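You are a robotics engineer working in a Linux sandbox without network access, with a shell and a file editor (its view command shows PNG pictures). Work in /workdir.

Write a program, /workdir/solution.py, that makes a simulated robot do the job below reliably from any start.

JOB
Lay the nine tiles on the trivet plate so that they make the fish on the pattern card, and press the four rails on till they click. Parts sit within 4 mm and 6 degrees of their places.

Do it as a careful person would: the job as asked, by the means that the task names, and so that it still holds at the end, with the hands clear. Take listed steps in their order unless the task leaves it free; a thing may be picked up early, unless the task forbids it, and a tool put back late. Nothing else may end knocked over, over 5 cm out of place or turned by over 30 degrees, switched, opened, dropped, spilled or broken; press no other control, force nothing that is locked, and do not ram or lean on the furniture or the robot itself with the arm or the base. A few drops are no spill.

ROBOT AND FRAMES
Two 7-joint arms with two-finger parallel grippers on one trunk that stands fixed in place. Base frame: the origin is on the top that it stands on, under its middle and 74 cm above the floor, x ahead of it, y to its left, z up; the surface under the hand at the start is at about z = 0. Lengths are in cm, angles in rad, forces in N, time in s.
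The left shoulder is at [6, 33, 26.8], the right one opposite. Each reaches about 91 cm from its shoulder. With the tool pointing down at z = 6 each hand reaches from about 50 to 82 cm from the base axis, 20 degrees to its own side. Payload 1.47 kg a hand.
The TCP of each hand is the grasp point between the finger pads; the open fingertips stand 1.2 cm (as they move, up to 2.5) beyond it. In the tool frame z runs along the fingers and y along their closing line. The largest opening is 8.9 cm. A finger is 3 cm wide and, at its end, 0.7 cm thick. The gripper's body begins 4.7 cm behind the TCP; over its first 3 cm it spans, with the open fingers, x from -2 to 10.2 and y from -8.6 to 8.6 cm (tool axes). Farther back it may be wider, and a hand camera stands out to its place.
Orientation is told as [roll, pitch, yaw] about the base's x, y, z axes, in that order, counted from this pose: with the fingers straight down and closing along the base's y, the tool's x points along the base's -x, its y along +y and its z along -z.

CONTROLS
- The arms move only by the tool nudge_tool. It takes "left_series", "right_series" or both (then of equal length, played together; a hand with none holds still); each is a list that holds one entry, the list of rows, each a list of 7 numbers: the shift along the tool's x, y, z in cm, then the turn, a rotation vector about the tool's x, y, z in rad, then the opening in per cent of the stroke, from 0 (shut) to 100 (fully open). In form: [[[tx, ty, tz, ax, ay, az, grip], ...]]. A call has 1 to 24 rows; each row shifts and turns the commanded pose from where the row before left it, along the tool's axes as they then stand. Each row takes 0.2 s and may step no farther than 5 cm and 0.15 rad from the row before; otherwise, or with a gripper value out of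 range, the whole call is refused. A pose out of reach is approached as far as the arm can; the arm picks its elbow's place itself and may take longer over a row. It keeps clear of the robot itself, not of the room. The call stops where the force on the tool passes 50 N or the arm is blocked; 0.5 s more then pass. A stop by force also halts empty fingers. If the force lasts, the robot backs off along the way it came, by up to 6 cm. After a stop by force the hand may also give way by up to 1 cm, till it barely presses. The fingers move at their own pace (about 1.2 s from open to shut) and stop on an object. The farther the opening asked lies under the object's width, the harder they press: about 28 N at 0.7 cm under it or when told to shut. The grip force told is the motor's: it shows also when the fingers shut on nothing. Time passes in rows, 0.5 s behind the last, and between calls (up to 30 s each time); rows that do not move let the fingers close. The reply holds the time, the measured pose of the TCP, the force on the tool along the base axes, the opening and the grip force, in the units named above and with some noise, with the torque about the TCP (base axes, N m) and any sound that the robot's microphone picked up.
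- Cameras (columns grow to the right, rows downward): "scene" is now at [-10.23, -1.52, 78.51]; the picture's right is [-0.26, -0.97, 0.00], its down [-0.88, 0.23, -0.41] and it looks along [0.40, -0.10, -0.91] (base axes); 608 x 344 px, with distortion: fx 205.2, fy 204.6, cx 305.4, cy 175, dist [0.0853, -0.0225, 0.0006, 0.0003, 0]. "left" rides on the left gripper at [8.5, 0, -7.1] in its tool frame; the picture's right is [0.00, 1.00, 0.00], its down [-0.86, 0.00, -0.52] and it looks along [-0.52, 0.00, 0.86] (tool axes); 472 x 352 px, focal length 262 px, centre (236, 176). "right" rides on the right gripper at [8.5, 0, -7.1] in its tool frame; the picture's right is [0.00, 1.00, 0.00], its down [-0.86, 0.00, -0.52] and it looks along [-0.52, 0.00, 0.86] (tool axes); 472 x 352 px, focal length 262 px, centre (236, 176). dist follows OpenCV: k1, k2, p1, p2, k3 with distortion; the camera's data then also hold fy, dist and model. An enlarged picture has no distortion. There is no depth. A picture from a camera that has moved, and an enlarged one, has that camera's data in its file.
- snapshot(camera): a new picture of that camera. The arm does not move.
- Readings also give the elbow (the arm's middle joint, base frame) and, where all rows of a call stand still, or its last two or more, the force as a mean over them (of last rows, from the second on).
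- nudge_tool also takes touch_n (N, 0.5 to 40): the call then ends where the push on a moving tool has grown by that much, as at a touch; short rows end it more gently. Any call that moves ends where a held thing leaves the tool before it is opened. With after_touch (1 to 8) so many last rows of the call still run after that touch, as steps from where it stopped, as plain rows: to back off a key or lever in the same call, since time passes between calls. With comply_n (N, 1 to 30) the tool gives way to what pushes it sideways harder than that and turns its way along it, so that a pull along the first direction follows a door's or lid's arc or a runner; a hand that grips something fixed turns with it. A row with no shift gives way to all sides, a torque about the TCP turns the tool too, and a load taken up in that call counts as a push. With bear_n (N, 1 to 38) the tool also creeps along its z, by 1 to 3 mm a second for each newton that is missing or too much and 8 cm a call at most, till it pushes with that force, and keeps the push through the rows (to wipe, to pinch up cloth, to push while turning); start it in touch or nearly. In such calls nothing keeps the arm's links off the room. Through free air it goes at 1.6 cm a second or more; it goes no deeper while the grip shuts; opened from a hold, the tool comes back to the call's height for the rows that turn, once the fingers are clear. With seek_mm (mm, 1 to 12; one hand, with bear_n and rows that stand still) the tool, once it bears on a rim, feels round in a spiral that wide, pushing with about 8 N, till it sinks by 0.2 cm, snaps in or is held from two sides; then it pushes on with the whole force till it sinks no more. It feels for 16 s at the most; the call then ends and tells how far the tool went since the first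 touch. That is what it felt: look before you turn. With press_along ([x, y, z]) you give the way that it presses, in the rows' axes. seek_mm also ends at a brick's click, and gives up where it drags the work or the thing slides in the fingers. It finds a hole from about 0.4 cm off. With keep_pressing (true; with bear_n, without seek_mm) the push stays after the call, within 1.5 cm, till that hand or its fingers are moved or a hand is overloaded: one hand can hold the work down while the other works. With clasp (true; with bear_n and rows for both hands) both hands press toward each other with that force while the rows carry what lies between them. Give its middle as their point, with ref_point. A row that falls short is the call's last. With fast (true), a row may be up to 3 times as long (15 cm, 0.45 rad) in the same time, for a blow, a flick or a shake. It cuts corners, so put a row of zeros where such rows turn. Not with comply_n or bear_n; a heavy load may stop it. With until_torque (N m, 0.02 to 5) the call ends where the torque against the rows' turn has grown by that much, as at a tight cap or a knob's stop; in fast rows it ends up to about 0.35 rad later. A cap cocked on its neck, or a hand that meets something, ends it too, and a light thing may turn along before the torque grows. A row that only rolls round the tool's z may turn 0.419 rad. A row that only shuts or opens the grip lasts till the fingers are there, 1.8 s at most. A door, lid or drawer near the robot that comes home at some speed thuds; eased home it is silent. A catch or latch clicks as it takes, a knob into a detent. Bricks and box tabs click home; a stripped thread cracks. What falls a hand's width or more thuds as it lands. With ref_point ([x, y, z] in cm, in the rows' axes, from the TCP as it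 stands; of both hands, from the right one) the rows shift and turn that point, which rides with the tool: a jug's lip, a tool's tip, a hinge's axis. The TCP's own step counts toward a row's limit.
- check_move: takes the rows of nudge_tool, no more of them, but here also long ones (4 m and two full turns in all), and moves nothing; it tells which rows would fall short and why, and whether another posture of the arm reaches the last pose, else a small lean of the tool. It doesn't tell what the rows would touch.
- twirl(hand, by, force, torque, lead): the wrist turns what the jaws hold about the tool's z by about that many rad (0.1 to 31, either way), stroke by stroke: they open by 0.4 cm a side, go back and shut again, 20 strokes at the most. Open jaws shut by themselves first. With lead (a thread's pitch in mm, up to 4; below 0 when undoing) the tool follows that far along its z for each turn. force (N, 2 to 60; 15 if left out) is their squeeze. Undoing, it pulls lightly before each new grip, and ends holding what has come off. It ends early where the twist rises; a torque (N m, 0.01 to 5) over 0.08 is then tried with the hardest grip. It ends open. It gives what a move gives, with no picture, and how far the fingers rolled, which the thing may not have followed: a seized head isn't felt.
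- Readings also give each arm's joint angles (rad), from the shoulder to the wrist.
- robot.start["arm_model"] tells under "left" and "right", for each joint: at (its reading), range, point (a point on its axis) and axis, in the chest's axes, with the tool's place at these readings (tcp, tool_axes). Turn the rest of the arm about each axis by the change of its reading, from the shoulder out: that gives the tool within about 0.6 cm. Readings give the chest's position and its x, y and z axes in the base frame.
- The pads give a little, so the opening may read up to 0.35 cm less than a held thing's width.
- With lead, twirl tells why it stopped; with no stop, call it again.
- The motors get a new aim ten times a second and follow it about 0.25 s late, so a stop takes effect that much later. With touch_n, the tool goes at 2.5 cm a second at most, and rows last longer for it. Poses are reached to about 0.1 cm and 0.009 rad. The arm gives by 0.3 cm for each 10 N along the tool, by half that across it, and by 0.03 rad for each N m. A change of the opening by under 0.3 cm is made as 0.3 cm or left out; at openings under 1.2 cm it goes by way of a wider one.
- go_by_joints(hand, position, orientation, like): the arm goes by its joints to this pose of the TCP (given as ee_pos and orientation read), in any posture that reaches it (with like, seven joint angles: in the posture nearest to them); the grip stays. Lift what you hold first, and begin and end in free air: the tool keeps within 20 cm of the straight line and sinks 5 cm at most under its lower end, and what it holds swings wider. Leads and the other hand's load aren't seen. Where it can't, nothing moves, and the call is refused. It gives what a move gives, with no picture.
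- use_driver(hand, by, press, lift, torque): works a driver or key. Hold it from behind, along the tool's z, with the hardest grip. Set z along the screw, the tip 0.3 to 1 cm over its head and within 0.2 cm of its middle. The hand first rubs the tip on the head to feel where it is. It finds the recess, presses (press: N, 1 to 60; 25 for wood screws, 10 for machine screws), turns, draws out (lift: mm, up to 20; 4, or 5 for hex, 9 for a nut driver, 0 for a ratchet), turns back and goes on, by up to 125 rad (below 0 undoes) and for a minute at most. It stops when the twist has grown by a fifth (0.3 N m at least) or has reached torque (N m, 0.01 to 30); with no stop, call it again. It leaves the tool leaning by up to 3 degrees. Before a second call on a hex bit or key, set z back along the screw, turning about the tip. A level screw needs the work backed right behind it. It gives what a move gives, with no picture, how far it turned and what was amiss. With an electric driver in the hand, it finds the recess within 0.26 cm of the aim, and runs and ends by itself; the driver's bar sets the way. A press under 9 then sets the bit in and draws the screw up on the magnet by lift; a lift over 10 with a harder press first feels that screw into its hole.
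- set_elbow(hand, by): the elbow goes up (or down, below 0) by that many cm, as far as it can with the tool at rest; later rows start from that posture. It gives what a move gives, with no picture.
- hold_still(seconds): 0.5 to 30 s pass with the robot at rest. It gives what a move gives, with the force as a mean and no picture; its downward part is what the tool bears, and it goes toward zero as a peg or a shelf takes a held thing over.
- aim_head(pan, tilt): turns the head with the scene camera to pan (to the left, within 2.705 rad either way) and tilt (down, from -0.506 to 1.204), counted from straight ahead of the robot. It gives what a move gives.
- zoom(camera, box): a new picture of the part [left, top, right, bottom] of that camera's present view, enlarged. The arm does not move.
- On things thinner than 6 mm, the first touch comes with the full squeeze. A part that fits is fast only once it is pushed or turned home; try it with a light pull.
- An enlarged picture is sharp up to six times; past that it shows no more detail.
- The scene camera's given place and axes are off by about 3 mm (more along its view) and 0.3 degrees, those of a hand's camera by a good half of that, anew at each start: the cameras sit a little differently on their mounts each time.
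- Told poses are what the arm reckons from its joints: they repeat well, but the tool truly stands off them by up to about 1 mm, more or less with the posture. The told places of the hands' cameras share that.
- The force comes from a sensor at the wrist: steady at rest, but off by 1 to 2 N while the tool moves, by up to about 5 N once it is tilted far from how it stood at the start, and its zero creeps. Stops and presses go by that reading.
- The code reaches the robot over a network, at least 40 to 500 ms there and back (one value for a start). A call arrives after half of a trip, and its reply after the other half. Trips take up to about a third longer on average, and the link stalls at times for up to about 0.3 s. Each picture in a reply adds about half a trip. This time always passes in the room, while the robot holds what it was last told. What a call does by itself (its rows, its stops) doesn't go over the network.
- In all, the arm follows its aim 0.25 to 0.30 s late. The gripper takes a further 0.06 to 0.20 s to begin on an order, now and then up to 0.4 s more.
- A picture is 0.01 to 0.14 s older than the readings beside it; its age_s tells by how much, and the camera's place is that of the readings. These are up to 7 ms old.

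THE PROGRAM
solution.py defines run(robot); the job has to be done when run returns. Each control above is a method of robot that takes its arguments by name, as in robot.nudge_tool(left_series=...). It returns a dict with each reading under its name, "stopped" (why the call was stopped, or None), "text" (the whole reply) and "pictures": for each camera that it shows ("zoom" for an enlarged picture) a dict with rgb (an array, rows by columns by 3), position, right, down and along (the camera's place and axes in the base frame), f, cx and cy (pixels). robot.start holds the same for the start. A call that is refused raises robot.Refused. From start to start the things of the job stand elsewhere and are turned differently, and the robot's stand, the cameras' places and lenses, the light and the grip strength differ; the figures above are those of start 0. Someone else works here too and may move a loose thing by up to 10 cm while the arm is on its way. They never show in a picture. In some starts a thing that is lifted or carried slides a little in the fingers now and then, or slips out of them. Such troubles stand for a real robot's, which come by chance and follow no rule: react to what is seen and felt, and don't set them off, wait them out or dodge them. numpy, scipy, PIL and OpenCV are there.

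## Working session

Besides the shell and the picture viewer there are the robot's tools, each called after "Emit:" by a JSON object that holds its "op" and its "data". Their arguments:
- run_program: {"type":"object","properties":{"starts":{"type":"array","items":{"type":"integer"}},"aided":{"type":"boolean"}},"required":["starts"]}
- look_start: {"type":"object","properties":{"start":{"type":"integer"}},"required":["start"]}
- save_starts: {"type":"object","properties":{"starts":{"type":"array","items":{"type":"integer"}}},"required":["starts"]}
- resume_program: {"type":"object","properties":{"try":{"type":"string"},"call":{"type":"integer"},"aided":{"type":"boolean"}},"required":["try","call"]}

Start 0 reads:
t: 0.0
left_ee_pos: [38.82, -5.29, 28.62]
left_orientation: [0.0, 0.0, 0.0]
left_contact_force: [0.0, 0.0, 0.0]
left_torque: [0.0, 0.0, 0.0]
left_opening: 8.89
left_gripper_force: 0.1
left_joint angles: [0.667, 0.089, 0.206, 1.77, -0.019, 1.285, -2.265]
left_elbow: [11.38, 27.42, 55.49]
right_ee_pos: [42.63, -43.13, 32.69]
right_orientation: [0.0, 0.0, 0.0]
right_contact_force: [0.0, 0.0, 0.0]
right_torque: [0.0, 0.0, 0.0]
right_opening: 8.89
right_gripper_force: 0.0
right_joint angles: [-0.962, -0.41, 0.562, 2.089, 0.216, 1.408, 2.669]
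right_elbow: [4.0, -25.22, 55.4]
chest position: [0.0, -0.01, 26.81]
chest axes: [[1.0, -0.0002, 0.0], [0.0002, 1.0, 0.0], [0.0, 0.0, 1.0]]
head pan, tilt: [-0.258, 1.15]
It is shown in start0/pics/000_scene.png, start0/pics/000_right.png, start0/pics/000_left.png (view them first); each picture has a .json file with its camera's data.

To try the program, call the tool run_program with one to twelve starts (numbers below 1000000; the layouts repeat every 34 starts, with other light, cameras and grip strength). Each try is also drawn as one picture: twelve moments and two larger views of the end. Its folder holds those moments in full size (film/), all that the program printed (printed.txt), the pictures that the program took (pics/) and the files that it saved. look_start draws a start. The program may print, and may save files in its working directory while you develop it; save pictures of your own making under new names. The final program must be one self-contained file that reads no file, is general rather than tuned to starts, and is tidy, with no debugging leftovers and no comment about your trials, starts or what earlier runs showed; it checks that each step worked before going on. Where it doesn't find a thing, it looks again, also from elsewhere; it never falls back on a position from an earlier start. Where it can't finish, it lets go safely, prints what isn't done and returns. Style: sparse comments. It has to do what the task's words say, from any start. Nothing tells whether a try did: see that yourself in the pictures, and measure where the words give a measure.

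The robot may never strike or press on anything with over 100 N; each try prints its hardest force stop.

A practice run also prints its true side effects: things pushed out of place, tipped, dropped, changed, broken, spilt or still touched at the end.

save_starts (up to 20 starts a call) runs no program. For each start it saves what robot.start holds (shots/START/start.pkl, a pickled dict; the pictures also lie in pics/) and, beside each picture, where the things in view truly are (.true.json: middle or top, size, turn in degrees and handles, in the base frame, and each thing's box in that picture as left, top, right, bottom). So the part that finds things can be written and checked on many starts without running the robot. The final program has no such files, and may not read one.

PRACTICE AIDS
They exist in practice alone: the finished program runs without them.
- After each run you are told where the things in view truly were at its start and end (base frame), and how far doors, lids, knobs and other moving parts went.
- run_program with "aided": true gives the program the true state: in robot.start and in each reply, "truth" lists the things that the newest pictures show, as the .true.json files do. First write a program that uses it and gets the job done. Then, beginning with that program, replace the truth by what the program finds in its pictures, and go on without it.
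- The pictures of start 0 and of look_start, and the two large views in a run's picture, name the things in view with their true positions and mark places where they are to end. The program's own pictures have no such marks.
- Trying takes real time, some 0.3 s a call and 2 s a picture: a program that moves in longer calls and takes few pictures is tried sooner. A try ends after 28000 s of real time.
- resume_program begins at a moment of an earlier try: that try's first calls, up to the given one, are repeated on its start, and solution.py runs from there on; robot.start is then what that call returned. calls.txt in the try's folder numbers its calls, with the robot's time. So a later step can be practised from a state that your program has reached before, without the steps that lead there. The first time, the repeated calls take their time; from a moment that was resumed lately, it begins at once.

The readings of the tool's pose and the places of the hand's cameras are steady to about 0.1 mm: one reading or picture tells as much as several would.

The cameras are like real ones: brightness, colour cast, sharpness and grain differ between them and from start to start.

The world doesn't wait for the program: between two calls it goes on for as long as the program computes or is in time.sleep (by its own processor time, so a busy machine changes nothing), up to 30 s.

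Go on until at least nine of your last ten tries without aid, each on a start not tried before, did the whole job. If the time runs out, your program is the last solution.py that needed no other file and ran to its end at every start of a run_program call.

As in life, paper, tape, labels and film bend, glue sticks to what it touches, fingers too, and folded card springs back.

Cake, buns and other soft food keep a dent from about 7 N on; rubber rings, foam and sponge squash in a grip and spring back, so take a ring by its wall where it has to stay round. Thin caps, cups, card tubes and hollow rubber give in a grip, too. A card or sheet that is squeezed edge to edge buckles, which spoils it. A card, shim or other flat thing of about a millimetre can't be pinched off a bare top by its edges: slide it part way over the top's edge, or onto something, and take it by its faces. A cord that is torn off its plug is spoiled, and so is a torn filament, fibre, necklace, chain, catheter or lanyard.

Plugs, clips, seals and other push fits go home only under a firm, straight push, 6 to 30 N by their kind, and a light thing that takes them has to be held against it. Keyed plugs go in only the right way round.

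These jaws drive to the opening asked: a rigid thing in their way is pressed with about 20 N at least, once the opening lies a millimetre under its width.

```bash
cd /workdir; ls -laR . | head -50; cat start0/pics/*.json; nproc; free -g; python3 -c "import cv2, scipy, numpy; print(cv2.__version__, scipy.__version__, numpy.__version__)"; pip list 2>/dev/null
```

```text
.:
total 16
drwxr-xr-x  4 agent agent 4096 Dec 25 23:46 .
drwxr-xr-x 22 root  root  4096 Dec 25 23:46 ..
drwxr-xr-x  2 agent agent 4096 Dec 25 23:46 pics
drwxr-xr-x  3 agent agent 4096 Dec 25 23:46 start0

./pics:
total 8
drwxr-xr-x 2 agent agent 4096 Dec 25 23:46 .
drwxr-xr-x 4 agent agent 4096 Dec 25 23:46 ..

./start0:
total 12
drwxr-xr-x 3 agent agent 4096 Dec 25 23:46 .
drwxr-xr-x 4 agent agent 4096 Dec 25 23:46 ..
drwxr-xr-x 2 agent agent 4096 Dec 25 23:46 pics

./start0/pics:
total 780
drwxr-xr-x 2 agent agent   4096 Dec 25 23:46 .
drwxr-xr-x 3 agent agent   4096 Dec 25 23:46 ..
-rw-r--r-- 1 agent agent    190 Jan  1  1970 000_left.json
-rw-r--r-- 1 agent agent 259526 Jan  1  1970 000_left.png
-rw-r--r-- 1 agent agent    193 Jan  1  1970 000_right.json
-rw-r--r-- 1 agent agent 221371 Jan  1  1970 000_right.png
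-rw-r--r-- 1 agent agent    275 Jan  1  1970 000_scene.json
-rw-r--r-- 1 agent agent 290719 Jan  1  1970 000_scene.png
{"position": [30.35, -5.31, 35.75], "right": [0.0002, 1.0, 0.0015], "down": [0.8554, -0.001, 0.5181], "along": [0.5181, 0.0012, -0.8554], "f": 261.5, "cx": 236.0, "cy": 176.0, "age_s": 0.03}{"position": [34.09, -43.09, 39.81], "right": [0.0006, 1.0, 0.0011], "down": [0.8562, -0.0011, 0.5166], "along": [0.5166, 0.0006, -0.8562], "f": 261.5, "cx": 236.0, "cy": 176.0, "age_s": 0.038}{"position": [-10.23, -1.52, 78.51], "right": [-0.2552, -0.9669, 0.0], "down": [-0.8823, 0.2329, -0.4091], "along": [0.3955, -0.1044, -0.9125], "f": 205.2, "cx": 305.4, "cy": 175.0, "fy": 204.6, "dist": [0.0853, -0.0225, 0.0006, 0.0003, 0], "model": "radial", "age_s": 0.043}2
               total        used        free      shared  buff/cache   available
Mem:               3           0           3           0           0           3
Swap:              0           0           0
4.12.0 1.16.1 2.3.5
```

View /workdir/start0/pics/000_scene.png

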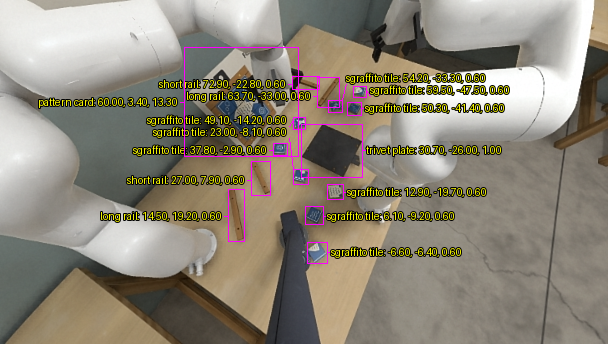

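View /workdir/start0/pics/000_left.png

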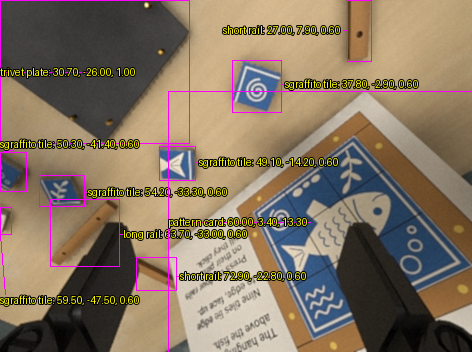

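View /workdir/start0/pics/000_right.png

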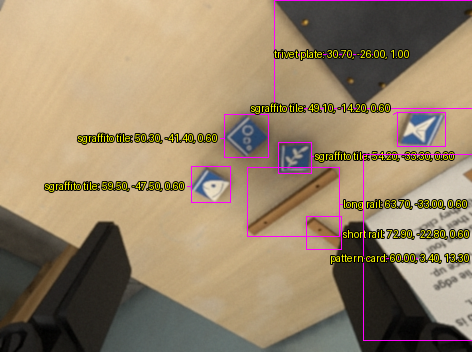

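Emit:
{"op": "save_starts", "data": {"starts": [0,1,2,3,4,5,6,7,8,9,10,11,12,13,14,15,16,17,18,19]}}

```text
shots/0: start.pkl, pics/000_scene.true.json, pics/000_right.true.json, pics/000_left.true.json
shots/1: start.pkl, pics/000_scene.true.json, pics/000_right.true.json, pics/000_left.true.json
shots/2: start.pkl, pics/000_scene.true.json, pics/000_right.true.json, pics/000_left.true.json
shots/3: start.pkl, pics/000_scene.true.json, pics/000_right.true.json, pics/000_left.true.json
shots/4: start.pkl, pics/000_scene.true.json, pics/000_right.true.json, pics/000_left.true.json
shots/5: start.pkl, pics/000_scene.true.json, pics/000_right.true.json, pics/000_left.true.json
shots/6: start.pkl, pics/000_scene.true.json, pics/000_right.true.json, pics/000_left.true.json
shots/7: start.pkl, pics/000_scene.true.json, pics/000_right.true.json, pics/000_left.true.json
shots/8: start.pkl, pics/000_scene.true.json, pics/000_right.true.json, pics/000_left.true.json
shots/9: start.pkl, pics/000_scene.true.json, pics/000_right.true.json, pics/000_left.true.json
shots/10: start.pkl, pics/000_scene.true.json, pics/000_right.true.json, pics/000_left.true.json
shots/11: start.pkl, pics/000_scene.true.json, pics/000_right.true.json, pics/000_left.true.json
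shots/12: start.pkl, pics/000_scene.true.json, pics/000_right.true.json, pics/000_left.true.json
shots/13: start.pkl, pics/000_scene.true.json, pics/000_right.true.json, pics/000_left.true.json
shots/14: start.pkl, pics/000_scene.true.json, pics/000_right.true.json, pics/000_left.true.json
shots/15: start.pkl, pics/000_scene.true.json, pics/000_right.true.json, pics/000_left.true.json
shots/16: start.pkl, pics/000_scene.true.json, pics/000_right.true.json, pics/000_left.true.json
shots/17: start.pkl, pics/000_scene.true.json, pics/000_right.true.json, pics/000_left.true.json
shots/18: start.pkl, pics/000_scene.true.json, pics/000_right.true.json, pics/000_left.true.json
shots/19: start.pkl, pics/000_scene.true.json, pics/000_right.true.json, pics/000_left.true.json
```

Emit:
{"op": "look_start", "data": {"start": 1}}

```text
t: 0.0
left_ee_pos: [34.09, 43.81, 34.72]
left_orientation: [0.0, -0.002, 0.002]
left_contact_force: [0.0, 0.0, 0.0]
left_torque: [0.0, 0.0, 0.0]
left_opening: 8.88
left_gripper_force: 0.1
left_joint angles: [-0.894, -0.656, 0.358, 2.231, 0.216, 1.534, 2.529]
left_elbow: [-1.29, 20.9, 53.01]
right_ee_pos: [46.17, 3.29, 27.44]
right_orientation: [0.0, 0.0, 0.0]
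right_contact_force: [0.0, 0.0, 0.0]
right_torque: [0.0, 0.0, 0.0]
right_opening: 8.88
right_gripper_force: 0.1
right_joint angles: [0.63, 0.22, 0.119, 1.637, -0.026, 1.286, -2.389]
right_elbow: [14.9, -25.69, 54.3]
chest position: [-0.01, 0.01, 26.8]
chest axes: [[1.0, 0.0, 0.0], [0.0, 1.0, 0.0], [0.0, 0.0, 1.0]]
head pan, tilt: [0.239, 1.051]
pictures: runs/002_start1/pics/000_scene.png, runs/002_start1/pics/000_right.png, runs/002_start1/pics/000_left.png
```

```bash
cd /workdir; ls shots/0 shots/0/pics; cat shots/0/pics/000_scene.true.json; echo; python3 -c "
import pickle
d=pickle.load(open('shots/0/start.pkl','rb'))
for k,v in d.items():
    if k=='pictures':
        for c,p in v.items(): print(c,{a:(b if a!='rgb' else b.shape) for a,b in p.items()})
    else: print(k,':',v)
"
```

```text
shots/0:
pics
start.pkl

shots/0/pics:
000_left.json
000_left.png
000_left.true.json
000_right.json
000_right.png
000_right.true.json
000_scene.json
000_scene.png
000_scene.true.json
{"time_s": 0.0, "things": [{"name": "trivet plate", "centre": [30.7, -26.0, 1.0], "size": [19.6, 23.2, 2.0], "yaw": 136.0, "tilt": 0, "foot_top_z": [0.0, 2.1], "box": [301, 124, 362, 177]}, {"name": "sgraffito tile", "centre": [50.3, -41.4, 0.6], "size": [5.0, 5.0, 1.2], "yaw": 135.0, "tilt": 0, "foot_top_z": [0.0, 1.2], "box": [347, 102, 361, 115]}, {"name": "sgraffito tile", "centre": [-6.6, -6.4, 0.6], "size": [5.0, 5.0, 1.2], "yaw": 109.0, "tilt": 0, "foot_top_z": [0.0, 1.2], "box": [307, 242, 327, 263]}, {"name": "sgraffito tile", "centre": [6.1, -9.2, 0.6], "size": [5.0, 5.0, 1.2], "yaw": 139.0, "tilt": 0, "foot_top_z": [0.0, 1.2], "box": [305, 206, 323, 224]}, {"name": "sgraffito tile", "centre": [59.5, -47.5, 0.6], "size": [5.0, 5.0, 1.2], "yaw": 56.0, "tilt": 0, "foot_top_z": [0.0, 1.2], "box":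 [353, 86, 366, 97]}, {"name": "sgraffito tile", "centre": [12.9, -19.7, 0.6], "size": [5.0, 5.0, 1.2], "yaw": -97.0, "tilt": 0, "foot_top_z": [0.0, 1.2], "box": [327, 184, 343, 199]}, {"name": "sgraffito tile", "centre": [49.1, -14.2, 0.6], "size": [5.0, 5.0, 1.2], "yaw": 87.0, "tilt": 0, "foot_top_z": [0.0, 1.2], "box": [293, 117, 305, 129]}, {"name": "sgraffito tile", "centre": [54.2, -33.3, 0.6], "size": [5.0, 5.0, 1.2], "yaw": 93.0, "tilt": 0, "foot_top_z": [0.0, 1.2], "box": [328, 100, 342, 112]}, {"name": "sgraffito tile", "centre": [23.0, -8.1, 0.6], "size": [5.0, 5.0, 1.2], "yaw": -120.0, "tilt": 0, "foot_top_z": [0.0, 1.2], "box": [293, 169, 308, 184]}, {"name": "sgraffito tile", "centre": [37.8, -2.9, 0.6], "size": [5.0, 5.0, 1.2], "yaw": -107.0, "tilt": 0, "foot_top_z": [0.0, 1.2], "box": [273, 143, 287, 155]}, {"name": "long rail", "centre": [14.5, 19.2, 0.6], "size": [19.6, 2.1, 1.2], "yaw": 3.0, "tilt": 0, "foot_top_z": [0.0, 1.2], "box": [228, 189, 244, 241]}, {"name": "short rail", "centre": [27.0, 7.9, 0.6], "size": [2.1, 15.3, 1.2], "yaw": 102.0, "tilt": 0, "foot_top_z": [0.0, 1.2], "box": [251, 161, 270, 195]}, {"name": "long rail", "centre": [63.7, -33.0, 0.6], "size": [19.6, 2.1, 1.2], "yaw": -46.0, "tilt": 0, "foot_top_z": [0.0, 1.2], "box": [317, 77, 339, 107]}, {"name": "short rail", "centre": [72.9, -22.8, 0.6], "size": [2.1, 15.3, 1.2], "yaw": 140.0, "tilt": 0, "foot_top_z": [0.0, 1.2], "box": [292, 76, 319, 89]}, {"name": "pattern card", "centre": [60.0, 3.4, 13.3], "size": [42.0, 19.3, 26.5], "yaw": -45.0, "tilt": 0, "foot_top_z": [0.0, 26.5], "box": [184, 47, 298, 156]}]}
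stopped : None
text : t: 0.0
left_ee_pos: [38.82, -5.29, 28.62]
left_orientation: [0.0, 0.0, 0.0]
left_contact_force: [0.0, 0.0, 0.0]
left_torque: [0.0, 0.0, 0.0]
left_opening: 8.89
left_gripper_force: 0.1
left_joint angles: [0.667, 0.089, 0.206, 1.77, -0.019, 1.285, -2.265]
left_elbow: [11.38, 27.42, 55.49]
right_ee_pos: [42.63, -43.13, 32.69]
right_orientation: [0.0, 0.0, 0.0]
right_contact_force: [0.0, 0.0, 0.0]
right_torque: [0.0, 0.0, 0.0]
right_opening: 8.89
right_gripper_force: 0.0
right_joint angles: [-0.962, -0.41, 0.562, 2.089, 0.216, 1.408, 2.669]
right_elbow: [4.0, -25.22, 55.4]
chest position: [0.0, -0.01, 26.81]
chest axes: [[1.0, -0.0002, 0.0], [0.0002, 1.0, 0.0], [0.0, 0.0, 1.0]]
head pan, tilt: [-0.258, 1.15]
t : 0.0
left_ee_pos : [38.82, -5.29, 28.62]
left_orientation : [0.0, 0.0, 0.0]
left_contact_force : [0.0, 0.0, 0.0]
left_torque : [0.0, 0.0, 0.0]
left_opening : 8.89
left_gripper_force : 0.1
left_joint angles : [0.667, 0.089, 0.206, 1.77, -0.019, 1.285, -2.265]
left_elbow : [11.38, 27.42, 55.49]
right_ee_pos : [42.63, -43.13, 32.69]
right_orientation : [0.0, 0.0, 0.0]
right_contact_force : [0.0, 0.0, 0.0]
right_torque : [0.0, 0.0, 0.0]
right_opening : 8.89
right_gripper_force : 0.0
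right_joint angles : [-0.962, -0.41, 0.562, 2.089, 0.216, 1.408, 2.669]
right_elbow : [4.0, -25.22, 55.4]
chest position : [0.0, -0.01, 26.81]
chest axes : [[1.0, -0.0002, 0.0], [0.0002, 1.0, 0.0], [0.0, 0.0, 1.0]]
head pan, tilt : [-0.258, 1.15]
scene {'position': array([-10.23,  -1.52,  78.51]), 'right': array([-0.2552, -0.9669,  0.    ]), 'down': array([-0.8823,  0.2329, -0.4091]), 'along': array([ 0.3955, -0.1044, -0.9125]), 'f': 205.2, 'cx': 305.4, 'cy': 175.0, 'fy': 204.6, 'dist': array([ 0.0853, -0.0225,  0.0006,  0.0003,  0.    ]), 'model': 'radial', 'age_s': 0.043, 'rgb': (344, 608, 3)}
right {'position': array([ 34.09, -43.09,  39.81]), 'right': array([6.0e-04, 1.0e+00, 1.1e-03]), 'down': array([ 0.8562, -0.0011,  0.5166]), 'along': array([ 5.166e-01,  6.000e-04, -8.562e-01]), 'f': 261.5, 'cx': 236.0, 'cy': 176.0, 'age_s': 0.038, 'rgb': (352, 472, 3)}
left {'position': array([30.35, -5.31, 35.75]), 'right': array([2.0e-04, 1.0e+00, 1.5e-03]), 'down': array([ 0.8554, -0.001 ,  0.5181]), 'along': array([ 0.5181,  0.0012, -0.8554]), 'f': 261.5, 'cx': 236.0, 'cy': 176.0, 'age_s': 0.03, 'rgb': (352, 472, 3)}
arm_model : {'left': {'at': [0.66619, 0.08866, 0.2056, 1.77029, -0.01972, 1.28456, -2.26474], 'range': [[-3.05433, 3.05433], [-2.02458, 2.05949], [-3.05433, 3.05433], [-0.05236, 3.15905], [-3.05433, 3.05433], [-1.65806, 3.10669], [-3.05433, 3.05433]], 'point': [[6.0, 33.0, 0.0], [6.0, 33.0, 0.0], [8.04, 31.4, 29.19], [11.4, 27.39, 28.73], [33.94, 0.56, 26.5], [33.94, 0.56, 26.5], [38.81, -5.28, 16.8]], 'axis': [[0.0, 0.0, -1.0], [0.618, 0.7862, 0.0], [-0.0696, 0.0547, -0.9961], [0.7648, 0.644, -0.0181], [-0.614, 0.7371, 0.2823], [0.7686, 0.6398, 0.0009], [-0.0007, -0.0005, 1.0]], 'slides': [False, False, False, False, False, False, False], 'tcp': [38.82, -5.27,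 1.82], 'tool_axes': [[-1.0, -0.0003, -0.0007], [-0.0003, 1.0, 0.0005], [0.0007, 0.0005, -1.0]]}, 'right': {'at': [-0.96237, -0.40945, 0.56287, 2.08951, 0.2166, 1.40848, 2.66791], 'range': [[-3.05433, 3.05433], [-2.02458, 2.05949], [-3.05433, 3.05433], [-0.05236, 3.15905], [-3.05433, 3.05433], [-1.65806, 3.10669], [-3.05433, 3.05433]], 'point': [[6.0, -33.0, 0.0], [6.0, -33.0, 0.0], [-0.67, -23.43, 26.88], [3.96, -25.17, 28.65], [35.89, -39.66, 30.56], [35.89, -39.66, 30.56], [42.65, -43.12, 20.85]], 'axis': [[0.0, 0.0, 1.0], [0.8205, 0.5716, 0.0], [-0.2275, 0.3266, 0.9174], [0.4142, 0.8851, -0.2124], [0.8782, -0.4499, -0.1623], [0.4559, 0.89, -0.0004], [-0.0008, 0.0, -1.0]], 'slides': [False, False, False, False, False, False, False], 'tcp': [42.64, -43.12, 5.87], 'tool_axes': [[-1.0, -0.0002, 0.0008], [-0.0002, 1.0, 0.0], [-0.0008, 0.0, -1.0]]}}
```

View /workdir/runs/002_start1/pics/000_scene.png

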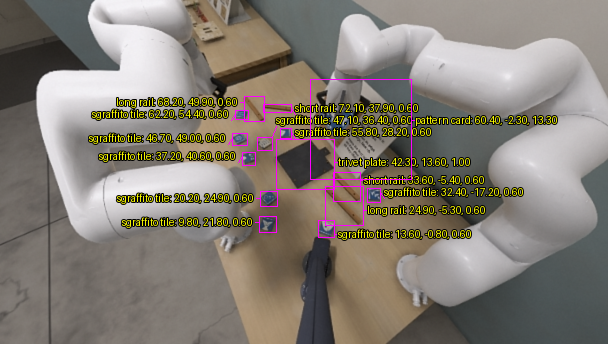

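Emit:
{"op": "save_starts", "data": {"starts": [20,21,22,23,24,25,26,27,28,29,30,31,32,33]}}

```text
shots/20: start.pkl, pics/000_scene.true.json, pics/000_right.true.json, pics/000_left.true.json
shots/21: start.pkl, pics/000_scene.true.json, pics/000_right.true.json, pics/000_left.true.json
shots/22: start.pkl, pics/000_scene.true.json, pics/000_right.true.json, pics/000_left.true.json
shots/23: start.pkl, pics/000_scene.true.json, pics/000_right.true.json, pics/000_left.true.json
shots/24: start.pkl, pics/000_scene.true.json, pics/000_right.true.json, pics/000_left.true.json
shots/25: start.pkl, pics/000_scene.true.json, pics/000_right.true.json, pics/000_left.true.json
shots/26: start.pkl, pics/000_scene.true.json, pics/000_right.true.json, pics/000_left.true.json
shots/27: start.pkl, pics/000_scene.true.json, pics/000_right.true.json, pics/000_left.true.json
shots/28: start.pkl, pics/000_scene.true.json, pics/000_right.true.json, pics/000_left.true.json
shots/29: start.pkl, pics/000_scene.true.json, pics/000_right.true.json, pics/000_left.true.json
shots/30: start.pkl, pics/000_scene.true.json, pics/000_right.true.json, pics/000_left.true.json
shots/31: start.pkl, pics/000_scene.true.json, pics/000_right.true.json, pics/000_left.true.json
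shots/32: start.pkl, pics/000_scene.true.json, pics/000_right.true.json, pics/000_left.true.json
shots/33: start.pkl, pics/000_scene.true.json, pics/000_right.true.json, pics/000_left.true.json
```

```bash
cd /workdir; mkdir -p dev tmp; cat > dev/layouts.py <<'E'
import json,pickle,numpy as np,cv2,glob
for s in range(34):
    try: d=pickle.load(open(f'shots/{s}/start.pkl','rb'))
    except Exception as e: continue
    th={}
    for c in ['scene','left','right']:
        for t in json.load(open(f'shots/{s}/pics/000_{c}.true.json'))['things']:
            th[(t['name'],tuple(t['centre']))]=t
    print(s,len(th),'L',d['left_ee_pos'],'R',d['right_ee_pos'],'chest',d['chest position'],d['head pan, tilt'],d['pictures']['scene']['position'])
    for t in th.values():
        if t['name'] in('trivet plate','pattern card'): print('   ',t['name'],t['centre'],t['size'],t['yaw'])
    print('    sizes',set((t['name'],tuple(t['size'])) for t in th.values() if t['name'] not in('trivet plate','pattern card')))
E
sleep 20; python3 dev/layouts.py
```

```text
0 15 L [38.82, -5.29, 28.62] R [42.63, -43.13, 32.69] chest [0.0, -0.01, 26.81] [-0.258, 1.15] [-10.23  -1.52  78.51]
    trivet plate [30.7, -26.0, 1.0] [19.6, 23.2, 2.0] 136.0
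    pattern card [60.0, 3.4, 13.3] [42.0, 19.3, 26.5] -45.0
    sizes {('short rail', (2.1, 15.3, 1.2)), ('long rail', (19.6, 2.1, 1.2)), ('sgraffito tile', (5.0, 5.0, 1.2))}
1 15 L [34.09, 43.81, 34.72] R [46.17, 3.29, 27.44] chest [-0.01, 0.01, 26.8] [0.239, 1.051] [-9.54  1.58 79.14]
    trivet plate [42.3, 13.6, 1.0] [19.6, 23.2, 2.0] -133.0
    pattern card [60.4, -2.3, 13.3] [42.0, 19.3, 26.5] -137.0
    sizes {('short rail', (2.1, 15.3, 1.2)), ('long rail', (19.6, 2.1, 1.2)), ('sgraffito tile', (5.0, 5.0, 1.2))}
2 15 L [46.28, -0.8, 27.09] R [41.59, -50.22, 30.29] chest [-0.0, 0.0, 26.79] [-0.279, 1.044] [-9.57 -1.85 79.18]
    trivet plate [34.3, -20.4, 1.0] [19.6, 23.2, 2.0] 91.0
    pattern card [64.4, -19.3, 13.3] [42.0, 19.3, 26.5] -93.0
    sizes {('short rail', (2.1, 15.3, 1.2)), ('long rail', (19.6, 2.1, 1.2)), ('sgraffito tile', (5.0, 5.0, 1.2))}
3 15 L [6.81, 73.06, 29.45] R [39.01, 3.28, 31.47] chest [0.01, 0.0, 26.8] [0.45, 1.114] [-10.41   2.7   78.73]
    trivet plate [29.8, 26.6, 1.0] [19.6, 23.2, 2.0] -92.0
    pattern card [60.4, 24.8, 13.3] [42.0, 19.3, 26.5] -90.0
    sizes {('short rail', (2.1, 15.3, 1.2)), ('long rail', (19.6, 2.1, 1.2)), ('sgraffito tile', (5.0, 5.0, 1.2))}
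4 15 L [38.91, 31.59, 28.21] R [38.68, -6.31, 34.26] chest [0.01, 0.0, 26.79] [0.117, 1.131] [-9.94  0.71 78.63]
    trivet plate [33.7, 3.8, 1.0] [19.6, 23.2, 2.0] -107.0
    pattern card [61.1, 3.0, 13.3] [42.0, 19.3, 26.5] -89.0
    sizes {('short rail', (2.1, 15.3, 1.2)), ('long rail', (19.6, 2.1, 1.2)), ('sgraffito tile', (5.0, 5.0, 1.2))}
5 14 L [53.55, -1.18, 23.87] R [38.31, -51.35, 33.89] chest [-0.02, -0.02, 26.81] [-0.482, 1.094] [-10.37  -2.94  78.84]
    trivet plate [38.9, -19.3, 1.0] [19.6, 23.2, 2.0] 172.0
    pattern card [63.9, -19.1, 13.3] [42.0, 19.3, 26.5] -92.0
    sizes {('short rail', (2.1, 15.3, 1.2)), ('long rail', (19.6, 2.1, 1.2)), ('sgraffito tile', (5.0, 5.0, 1.2))}
6 15 L [38.84, -5.07, 29.53] R [43.77, -46.78, 24.74] chest [0.01, 0.0, 26.79] [-0.312, 1.035] [-9.58 -2.07 79.24]
    trivet plate [37.7, -18.0, 1.0] [19.6, 23.2, 2.0] -45.0
    pattern card [64.2, 0.5, 13.3] [42.0, 19.3, 26.5] -44.0
    sizes {('short rail', (2.1, 15.3, 1.2)), ('long rail', (19.6, 2.1, 1.2)), ('sgraffito tile', (5.0, 5.0, 1.2))}
7 13 L [51.03, 2.54, 28.71] R [40.44, -36.34, 28.19] chest [0.0, -0.01, 26.78] [-0.215, 1.117] [-9.94 -1.33 78.71]
    trivet plate [34.9, -16.5, 1.0] [19.6, 23.2, 2.0] 96.0
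    pattern card [59.2, -15.9, 13.3] [42.0, 19.3, 26.5] -89.0
    sizes {('short rail', (2.1, 15.3, 1.2)), ('long rail', (19.6, 2.1, 1.2)), ('sgraffito tile', (5.0, 5.0, 1.2))}
8 15 L [50.34, 0.52, 27.28] R [39.36, -41.2, 27.11] chest [-0.01, -0.01, 26.81] [-0.042, 1.166] [-10.17  -0.25  78.41]
    trivet plate [33.4, -11.8, 1.0] [19.6, 23.2, 2.0] -37.0
    pattern card [54.1, 10.2, 13.3] [42.0, 19.3, 26.5] -47.0
    sizes {('short rail', (2.1, 15.3, 1.2)), ('long rail', (19.6, 2.1, 1.2)), ('sgraffito tile', (5.0, 5.0, 1.2))}
9 15 L [45.45, -8.81, 28.8] R [34.82, -47.38, 26.95] chest [-0.01, 0.01, 26.81] [-0.339, 1.103] [-10.07  -2.09  78.79]
    trivet plate [41.5, -15.1, 1.0] [19.6, 23.2, 2.0] -53.0
    pattern card [63.1, -2.5, 13.3] [42.0, 19.3, 26.5] -44.0
    sizes {('short rail', (2.1, 15.3, 1.2)), ('long rail', (19.6, 2.1, 1.2)), ('sgraffito tile', (5.0, 5.0, 1.2))}
10 15 L [38.91, -4.76, 29.33] R [35.45, -53.34, 34.7] chest [0.01, -0.01, 26.82] [-0.326, 1.115] [-10.13  -1.99  78.72]
    trivet plate [35.8, -20.0, 1.0] [19.6, 23.2, 2.0] -90.0
    pattern card [64.5, -24.1, 13.3] [42.0, 19.3, 26.5] -85.0
    sizes {('short rail', (2.1, 15.3, 1.2)), ('long rail', (19.6, 2.1, 1.2)), ('sgraffito tile', (5.0, 5.0, 1.2))}
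11 15 L [43.1, 16.88, 26.41] R [40.61, -22.21, 28.13] chest [-0.0, 0.01, 26.8] [-0.108, 1.08] [-9.59 -0.7  78.94]
    trivet plate [29.5, -11.9, 1.0] [19.6, 23.2, 2.0] 2.0
    pattern card [61.6, -9.7, 13.3] [42.0, 19.3, 26.5] -90.0
    sizes {('short rail', (2.1, 15.3, 1.2)), ('long rail', (19.6, 2.1, 1.2)), ('sgraffito tile', (5.0, 5.0, 1.2))}
12 14 L [38.73, 45.01, 32.06] R [46.14, 3.38, 34.69] chest [-0.0, 0.0, 26.79] [0.246, 1.117] [-9.94  1.52 78.61]
    trivet plate [36.0, 17.9, 1.0] [19.6, 23.2, 2.0] 51.0
    pattern card [54.4, -2.3, 13.3] [42.0, 19.3, 26.5] -136.0
    sizes {('short rail', (2.1, 15.3, 1.2)), ('long rail', (19.6, 2.1, 1.2)), ('sgraffito tile', (5.0, 5.0, 1.2))}
13 15 L [38.94, -3.82, 28.28] R [40.79, -40.17, 32.05] chest [0.01, -0.01, 26.8] [0.003, 1.112] [-9.780e+00  2.000e-02  7.874e+01]
    trivet plate [39.8, -15.9, 1.0] [19.6, 23.2, 2.0] -93.0
    pattern card [65.9, -14.9, 13.3] [42.0, 19.3, 26.5] -91.0
    sizes {('short rail', (2.1, 15.3, 1.2)), ('long rail', (19.6, 2.1, 1.2)), ('sgraffito tile', (5.0, 5.0, 1.2))}
14 15 L [37.49, 51.98, 34.16] R [46.26, 1.05, 30.22] chest [0.01, -0.0, 26.8] [0.45, 1.075] [-10.15   2.82  78.98]
    trivet plate [42.8, 15.5, 1.0] [19.6, 23.2, 2.0] 45.0
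    pattern card [57.5, -5.2, 13.3] [42.0, 19.3, 26.5] -132.0
    sizes {('short rail', (2.1, 15.3, 1.2)), ('long rail', (19.6, 2.1, 1.2)), ('sgraffito tile', (5.0, 5.0, 1.2))}
15 14 L [38.96, -3.95, 30.56] R [42.49, -48.01, 28.69] chest [-0.01, 0.0, 26.78] [-0.442, 1.051] [-10.    -2.84  79.13]
    trivet plate [35.8, -27.7, 1.0] [19.6, 23.2, 2.0] -97.0
    pattern card [64.9, -25.0, 13.3] [42.0, 19.3, 26.5] -90.0
    sizes {('short rail', (2.1, 15.3, 1.2)), ('long rail', (19.6, 2.1, 1.2)), ('sgraffito tile', (5.0, 5.0, 1.2))}
16 15 L [34.64, 40.67, 33.0] R [38.93, 4.33, 32.67] chest [0.0, -0.01, 26.8] [0.34, 1.061] [-9.8   2.19 79.06]
    trivet plate [38.9, 24.0, 1.0] [19.6, 23.2, 2.0] -93.0
    pattern card [65.3, 17.3, 13.3] [42.0, 19.3, 26.5] -89.0
    sizes {('short rail', (2.1, 15.3, 1.2)), ('long rail', (19.6, 2.1, 1.2)), ('sgraffito tile', (5.0, 5.0, 1.2))}
17 15 L [46.18, -2.49, 25.95] R [38.69, -48.51, 30.67] chest [0.01, 0.0, 26.79] [-0.066, 1.155] [-10.1   -0.39  78.47]
    trivet plate [30.5, -9.2, 1.0] [19.6, 23.2, 2.0] -137.0
    pattern card [55.5, 10.5, 13.3] [42.0, 19.3, 26.5] -45.0
    sizes {('short rail', (2.1, 15.3, 1.2)), ('long rail', (19.6, 2.1, 1.2)), ('sgraffito tile', (5.0, 5.0, 1.2))}
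18 15 L [36.3, 52.8, 30.91] R [38.67, 6.61, 30.87] chest [0.02, -0.0, 26.79] [0.19, 0.986] [-9.08  1.33 79.57]
    trivet plate [42.4, 16.3, 1.0] [19.6, 23.2, 2.0] -133.0
    pattern card [60.0, -3.4, 13.3] [42.0, 19.3, 26.5] -135.0
    sizes {('short rail', (2.1, 15.3, 1.2)), ('long rail', (19.6, 2.1, 1.2)), ('sgraffito tile', (5.0, 5.0, 1.2))}
19 14 L [46.3, -0.24, 28.6] R [41.61, -39.1, 26.31] chest [0.01, -0.0, 26.81] [-0.37, 1.093] [-10.08  -2.3   78.86]
    trivet plate [40.4, -20.1, 1.0] [19.6, 23.2, 2.0] 100.0
    pattern card [64.9, -20.0, 13.3] [42.0, 19.3, 26.5] -90.0
    sizes {('short rail', (2.1, 15.3, 1.2)), ('long rail', (19.6, 2.1, 1.2)), ('sgraffito tile', (5.0, 5.0, 1.2))}
20 15 L [46.24, -2.57, 31.18] R [43.37, -48.95, 30.9] chest [0.01, -0.01, 26.81] [-0.302, 1.094] [-9.94 -1.88 78.85]
    trivet plate [37.2, -18.0, 1.0] [19.6, 23.2, 2.0] -49.0
    pattern card [59.9, 5.1, 13.3] [42.0, 19.3, 26.5] -44.0
    sizes {('short rail', (2.1, 15.3, 1.2)), ('long rail', (19.6, 2.1, 1.2)), ('sgraffito tile', (5.0, 5.0, 1.2))}
21 14 L [38.66, -6.06, 32.83] R [34.64, -53.96, 34.82] chest [0.01, -0.0, 26.8] [-0.337, 1.098] [-10.03  -2.08  78.82]
    trivet plate [36.5, -20.2, 1.0] [19.6, 23.2, 2.0] -98.0
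    pattern card [65.0, -23.8, 13.3] [42.0, 19.3, 26.5] -89.0
    sizes {('short rail', (2.1, 15.3, 1.2)), ('long rail', (19.6, 2.1, 1.2)), ('sgraffito tile', (5.0, 5.0, 1.2))}
22 15 L [35.36, 41.82, 32.17] R [38.78, 5.53, 33.07] chest [-0.0, -0.01, 26.78] [0.195, 1.044] [-9.45  1.3  79.18]
    trivet plate [39.2, 13.8, 1.0] [19.6, 23.2, 2.0] -130.0
    pattern card [60.0, -3.4, 13.3] [42.0, 19.3, 26.5] -135.0
    sizes {('short rail', (2.1, 15.3, 1.2)), ('long rail', (19.6, 2.1, 1.2)), ('sgraffito tile', (5.0, 5.0, 1.2))}
23 15 L [46.31, -0.52, 30.26] R [42.43, -43.03, 26.86] chest [0.02, 0.0, 26.8] [-0.337, 1.068] [-9.84 -2.16 79.02]
    trivet plate [36.2, -13.9, 1.0] [19.6, 23.2, 2.0] -89.0
    pattern card [65.3, -9.8, 13.3] [42.0, 19.3, 26.5] -90.0
    sizes {('short rail', (2.1, 15.3, 1.2)), ('long rail', (19.6, 2.1, 1.2)), ('sgraffito tile', (5.0, 5.0, 1.2))}
24 15 L [43.05, 17.01, 24.92] R [41.34, -20.68, 27.03] chest [-0.01, -0.01, 26.81] [-0.194, 1.04] [-9.41 -1.29 79.2 ]
    trivet plate [42.5, -13.3, 1.0] [19.6, 23.2, 2.0] 175.0
    pattern card [64.5, -7.9, 13.3] [42.0, 19.3, 26.5] -90.0
    sizes {('short rail', (2.1, 15.3, 1.2)), ('long rail', (19.6, 2.1, 1.2)), ('sgraffito tile', (5.0, 5.0, 1.2))}
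25 14 L [50.33, -0.68, 26.65] R [43.87, -49.95, 24.77] chest [-0.01, -0.0, 26.8] [-0.421, 1.164] [-10.65  -2.39  78.42]
    trivet plate [33.9, -12.8, 1.0] [19.6, 23.2, 2.0] -89.0
    pattern card [58.1, -11.3, 13.3] [42.0, 19.3, 26.5] -91.0
    sizes {('short rail', (2.1, 15.3, 1.2)), ('long rail', (19.6, 2.1, 1.2)), ('sgraffito tile', (5.0, 5.0, 1.2))}
26 12 L [38.94, -4.35, 29.45] R [48.48, -45.45, 25.03] chest [-0.0, -0.01, 26.79] [-0.304, 1.1] [-9.98 -1.89 78.81]
    trivet plate [34.0, -15.7, 1.0] [19.6, 23.2, 2.0] -85.0
    pattern card [66.2, -15.6, 13.3] [42.0, 19.3, 26.5] -91.0
    sizes {('short rail', (2.1, 15.3, 1.2)), ('long rail', (19.6, 2.1, 1.2)), ('sgraffito tile', (5.0, 5.0, 1.2))}
27 13 L [50.31, 1.43, 30.52] R [39.17, -39.15, 30.28] chest [0.01, 0.0, 26.79] [-0.26, 1.136] [-10.14  -1.56  78.59]
    trivet plate [30.9, -16.1, 1.0] [19.6, 23.2, 2.0] -110.0
    pattern card [60.5, -14.4, 13.3] [42.0, 19.3, 26.5] -88.0
    sizes {('short rail', (2.1, 15.3, 1.2)), ('long rail', (19.6, 2.1, 1.2)), ('sgraffito tile', (5.0, 5.0, 1.2))}
28 13 L [46.27, 0.74, 31.08] R [44.15, -45.92, 30.82] chest [0.0, -0.01, 26.81] [-0.093, 1.073] [-9.54 -0.6  78.98]
    trivet plate [31.7, -15.5, 1.0] [19.6, 23.2, 2.0] -90.0
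    pattern card [57.2, -15.3, 13.3] [42.0, 19.3, 26.5] -93.0
    sizes {('short rail', (2.1, 15.3, 1.2)), ('long rail', (19.6, 2.1, 1.2)), ('sgraffito tile', (5.0, 5.0, 1.2))}
29 15 L [46.13, -3.64, 25.03] R [21.56, -69.9, 24.68] chest [-0.01, 0.01, 26.81] [-0.389, 1.126] [-10.33  -2.33  78.65]
    trivet plate [39.7, -15.3, 1.0] [19.6, 23.2, 2.0] 5.0
    pattern card [62.6, -26.7, 13.3] [42.0, 19.3, 26.5] -89.0
    sizes {('short rail', (2.1, 15.3, 1.2)), ('long rail', (19.6, 2.1, 1.2)), ('sgraffito tile', (5.0, 5.0, 1.2))}
30 15 L [39.04, -3.12, 29.6] R [18.63, -71.01, 27.65] chest [-0.01, -0.01, 26.81] [-0.44, 1.068] [-10.09  -2.78  79.02]
    trivet plate [32.0, -21.3, 1.0] [19.6, 23.2, 2.0] -171.0
    pattern card [64.6, -20.5, 13.3] [42.0, 19.3, 26.5] -93.0
    sizes {('short rail', (2.1, 15.3, 1.2)), ('long rail', (19.6, 2.1, 1.2)), ('sgraffito tile', (5.0, 5.0, 1.2))}
31 15 L [38.9, -4.32, 28.23] R [18.66, -70.99, 34.69] chest [0.02, -0.0, 26.79] [-0.278, 1.084] [-9.83 -1.76 78.91]
    trivet plate [35.5, -21.7, 1.0] [19.6, 23.2, 2.0] -88.0
    pattern card [64.8, -22.3, 13.3] [42.0, 19.3, 26.5] -91.0
    sizes {('short rail', (2.1, 15.3, 1.2)), ('long rail', (19.6, 2.1, 1.2)), ('sgraffito tile', (5.0, 5.0, 1.2))}
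32 15 L [50.93, -1.91, 26.3] R [18.65, -71.0, 28.97] chest [-0.01, -0.01, 26.82] [-0.44, 1.061] [-10.06  -2.81  79.06]
    trivet plate [23.7, -26.0, 1.0] [19.6, 23.2, 2.0] 88.0
    pattern card [64.0, -24.6, 13.3] [42.0, 19.3, 26.5] -85.0
    sizes {('short rail', (2.1, 15.3, 1.2)), ('long rail', (19.6, 2.1, 1.2)), ('sgraffito tile', (5.0, 5.0, 1.2))}
33 15 L [39.02, -3.55, 28.41] R [41.48, -48.88, 31.43] chest [0.01, -0.01, 26.8] [-0.171, 1.126] [-9.96 -1.03 78.65]
    trivet plate [41.6, -10.9, 1.0] [19.6, 23.2, 2.0] -44.0
    pattern card [68.2, -4.2, 13.3] [42.0, 19.3, 26.5] -46.0
    sizes {('short rail', (2.1, 15.3, 1.2)), ('long rail', (19.6, 2.1, 1.2)), ('sgraffito tile', (5.0, 5.0, 1.2))}
```

```bash
cd /workdir; cat > dev/maps.py <<'E'
import json,pickle,numpy as np,cv2,glob
def things(s):
    th={}
    for c in ['scene','left','right']:
        for t in json.load(open(f'shots/{s}/pics/000_{c}.true.json'))['things']:
            th[(t['name'],tuple(t['centre']))]=t
    return list(th.values())
if __name__=='__main__':
  ims=[]
  S=2.0
  for s in range(34):
    im=np.full((250,330,3),255,np.uint8)
    P=lambda x,y:(int(165-y*S),int(200-x*S))
    for t in things(s):
        c=np.array(t['centre'][:2]);a=np.radians(t['yaw']);R=np.array([[np.cos(a),-np.sin(a)],[np.sin(a),np.cos(a)]])
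        sx,sy=t['size'][:2]
        pts=[P(*(c+R@np.array([i*sx/2,j*sy/2]))) for i,j in[(1,1),(1,-1),(-1,-1),(-1,1)]]
        col={'trivet plate':(0,0,0),'pattern card':(0,160,0),'sgraffito tile':(200,0,0)}.get(t['name'],(0,100,200))
        cv2.polylines(im,[np.array(pts)],True,col,1)
        if t['name']=='trivet plate': cv2.line(im,P(*c),P(*(c+R@[0,11])),col,1)
    for y in(33,-33): cv2.circle(im,P(6,y),12,(0,0,255),1)
    cv2.circle(im,P(0,0),3,(0,0,255),1)
    cv2.putText(im,str(s),(5,20),0,0.7,(0,0,0),2);cv2.rectangle(im,(0,0),(329,249),(128,128,128),1)
    ims.append(im)
  ims+= [ims[0]*0]*2
  for k in range(2):
    cv2.imwrite(f'tmp/maps{k}.png',np.vstack([np.hstack(ims[k*18+i*4:k*18+i*4+4] if i<4 else ims[k*18+16:k*18+18]+[ims[0]*0]*2) for i in range(5)]))
E
python3 dev/maps.py
python3 - <<'E'
import cv2,numpy as np
ims=[cv2.imread(f'/workdir/shots/{s}/pics/000_scene.png') for s in range(12)]
cv2.imwrite('/workdir/tmp/sc.png',np.vstack([np.hstack(ims[i*3:i*3+3]) for i in range(4)]))
E
```

```text
(no output)
```

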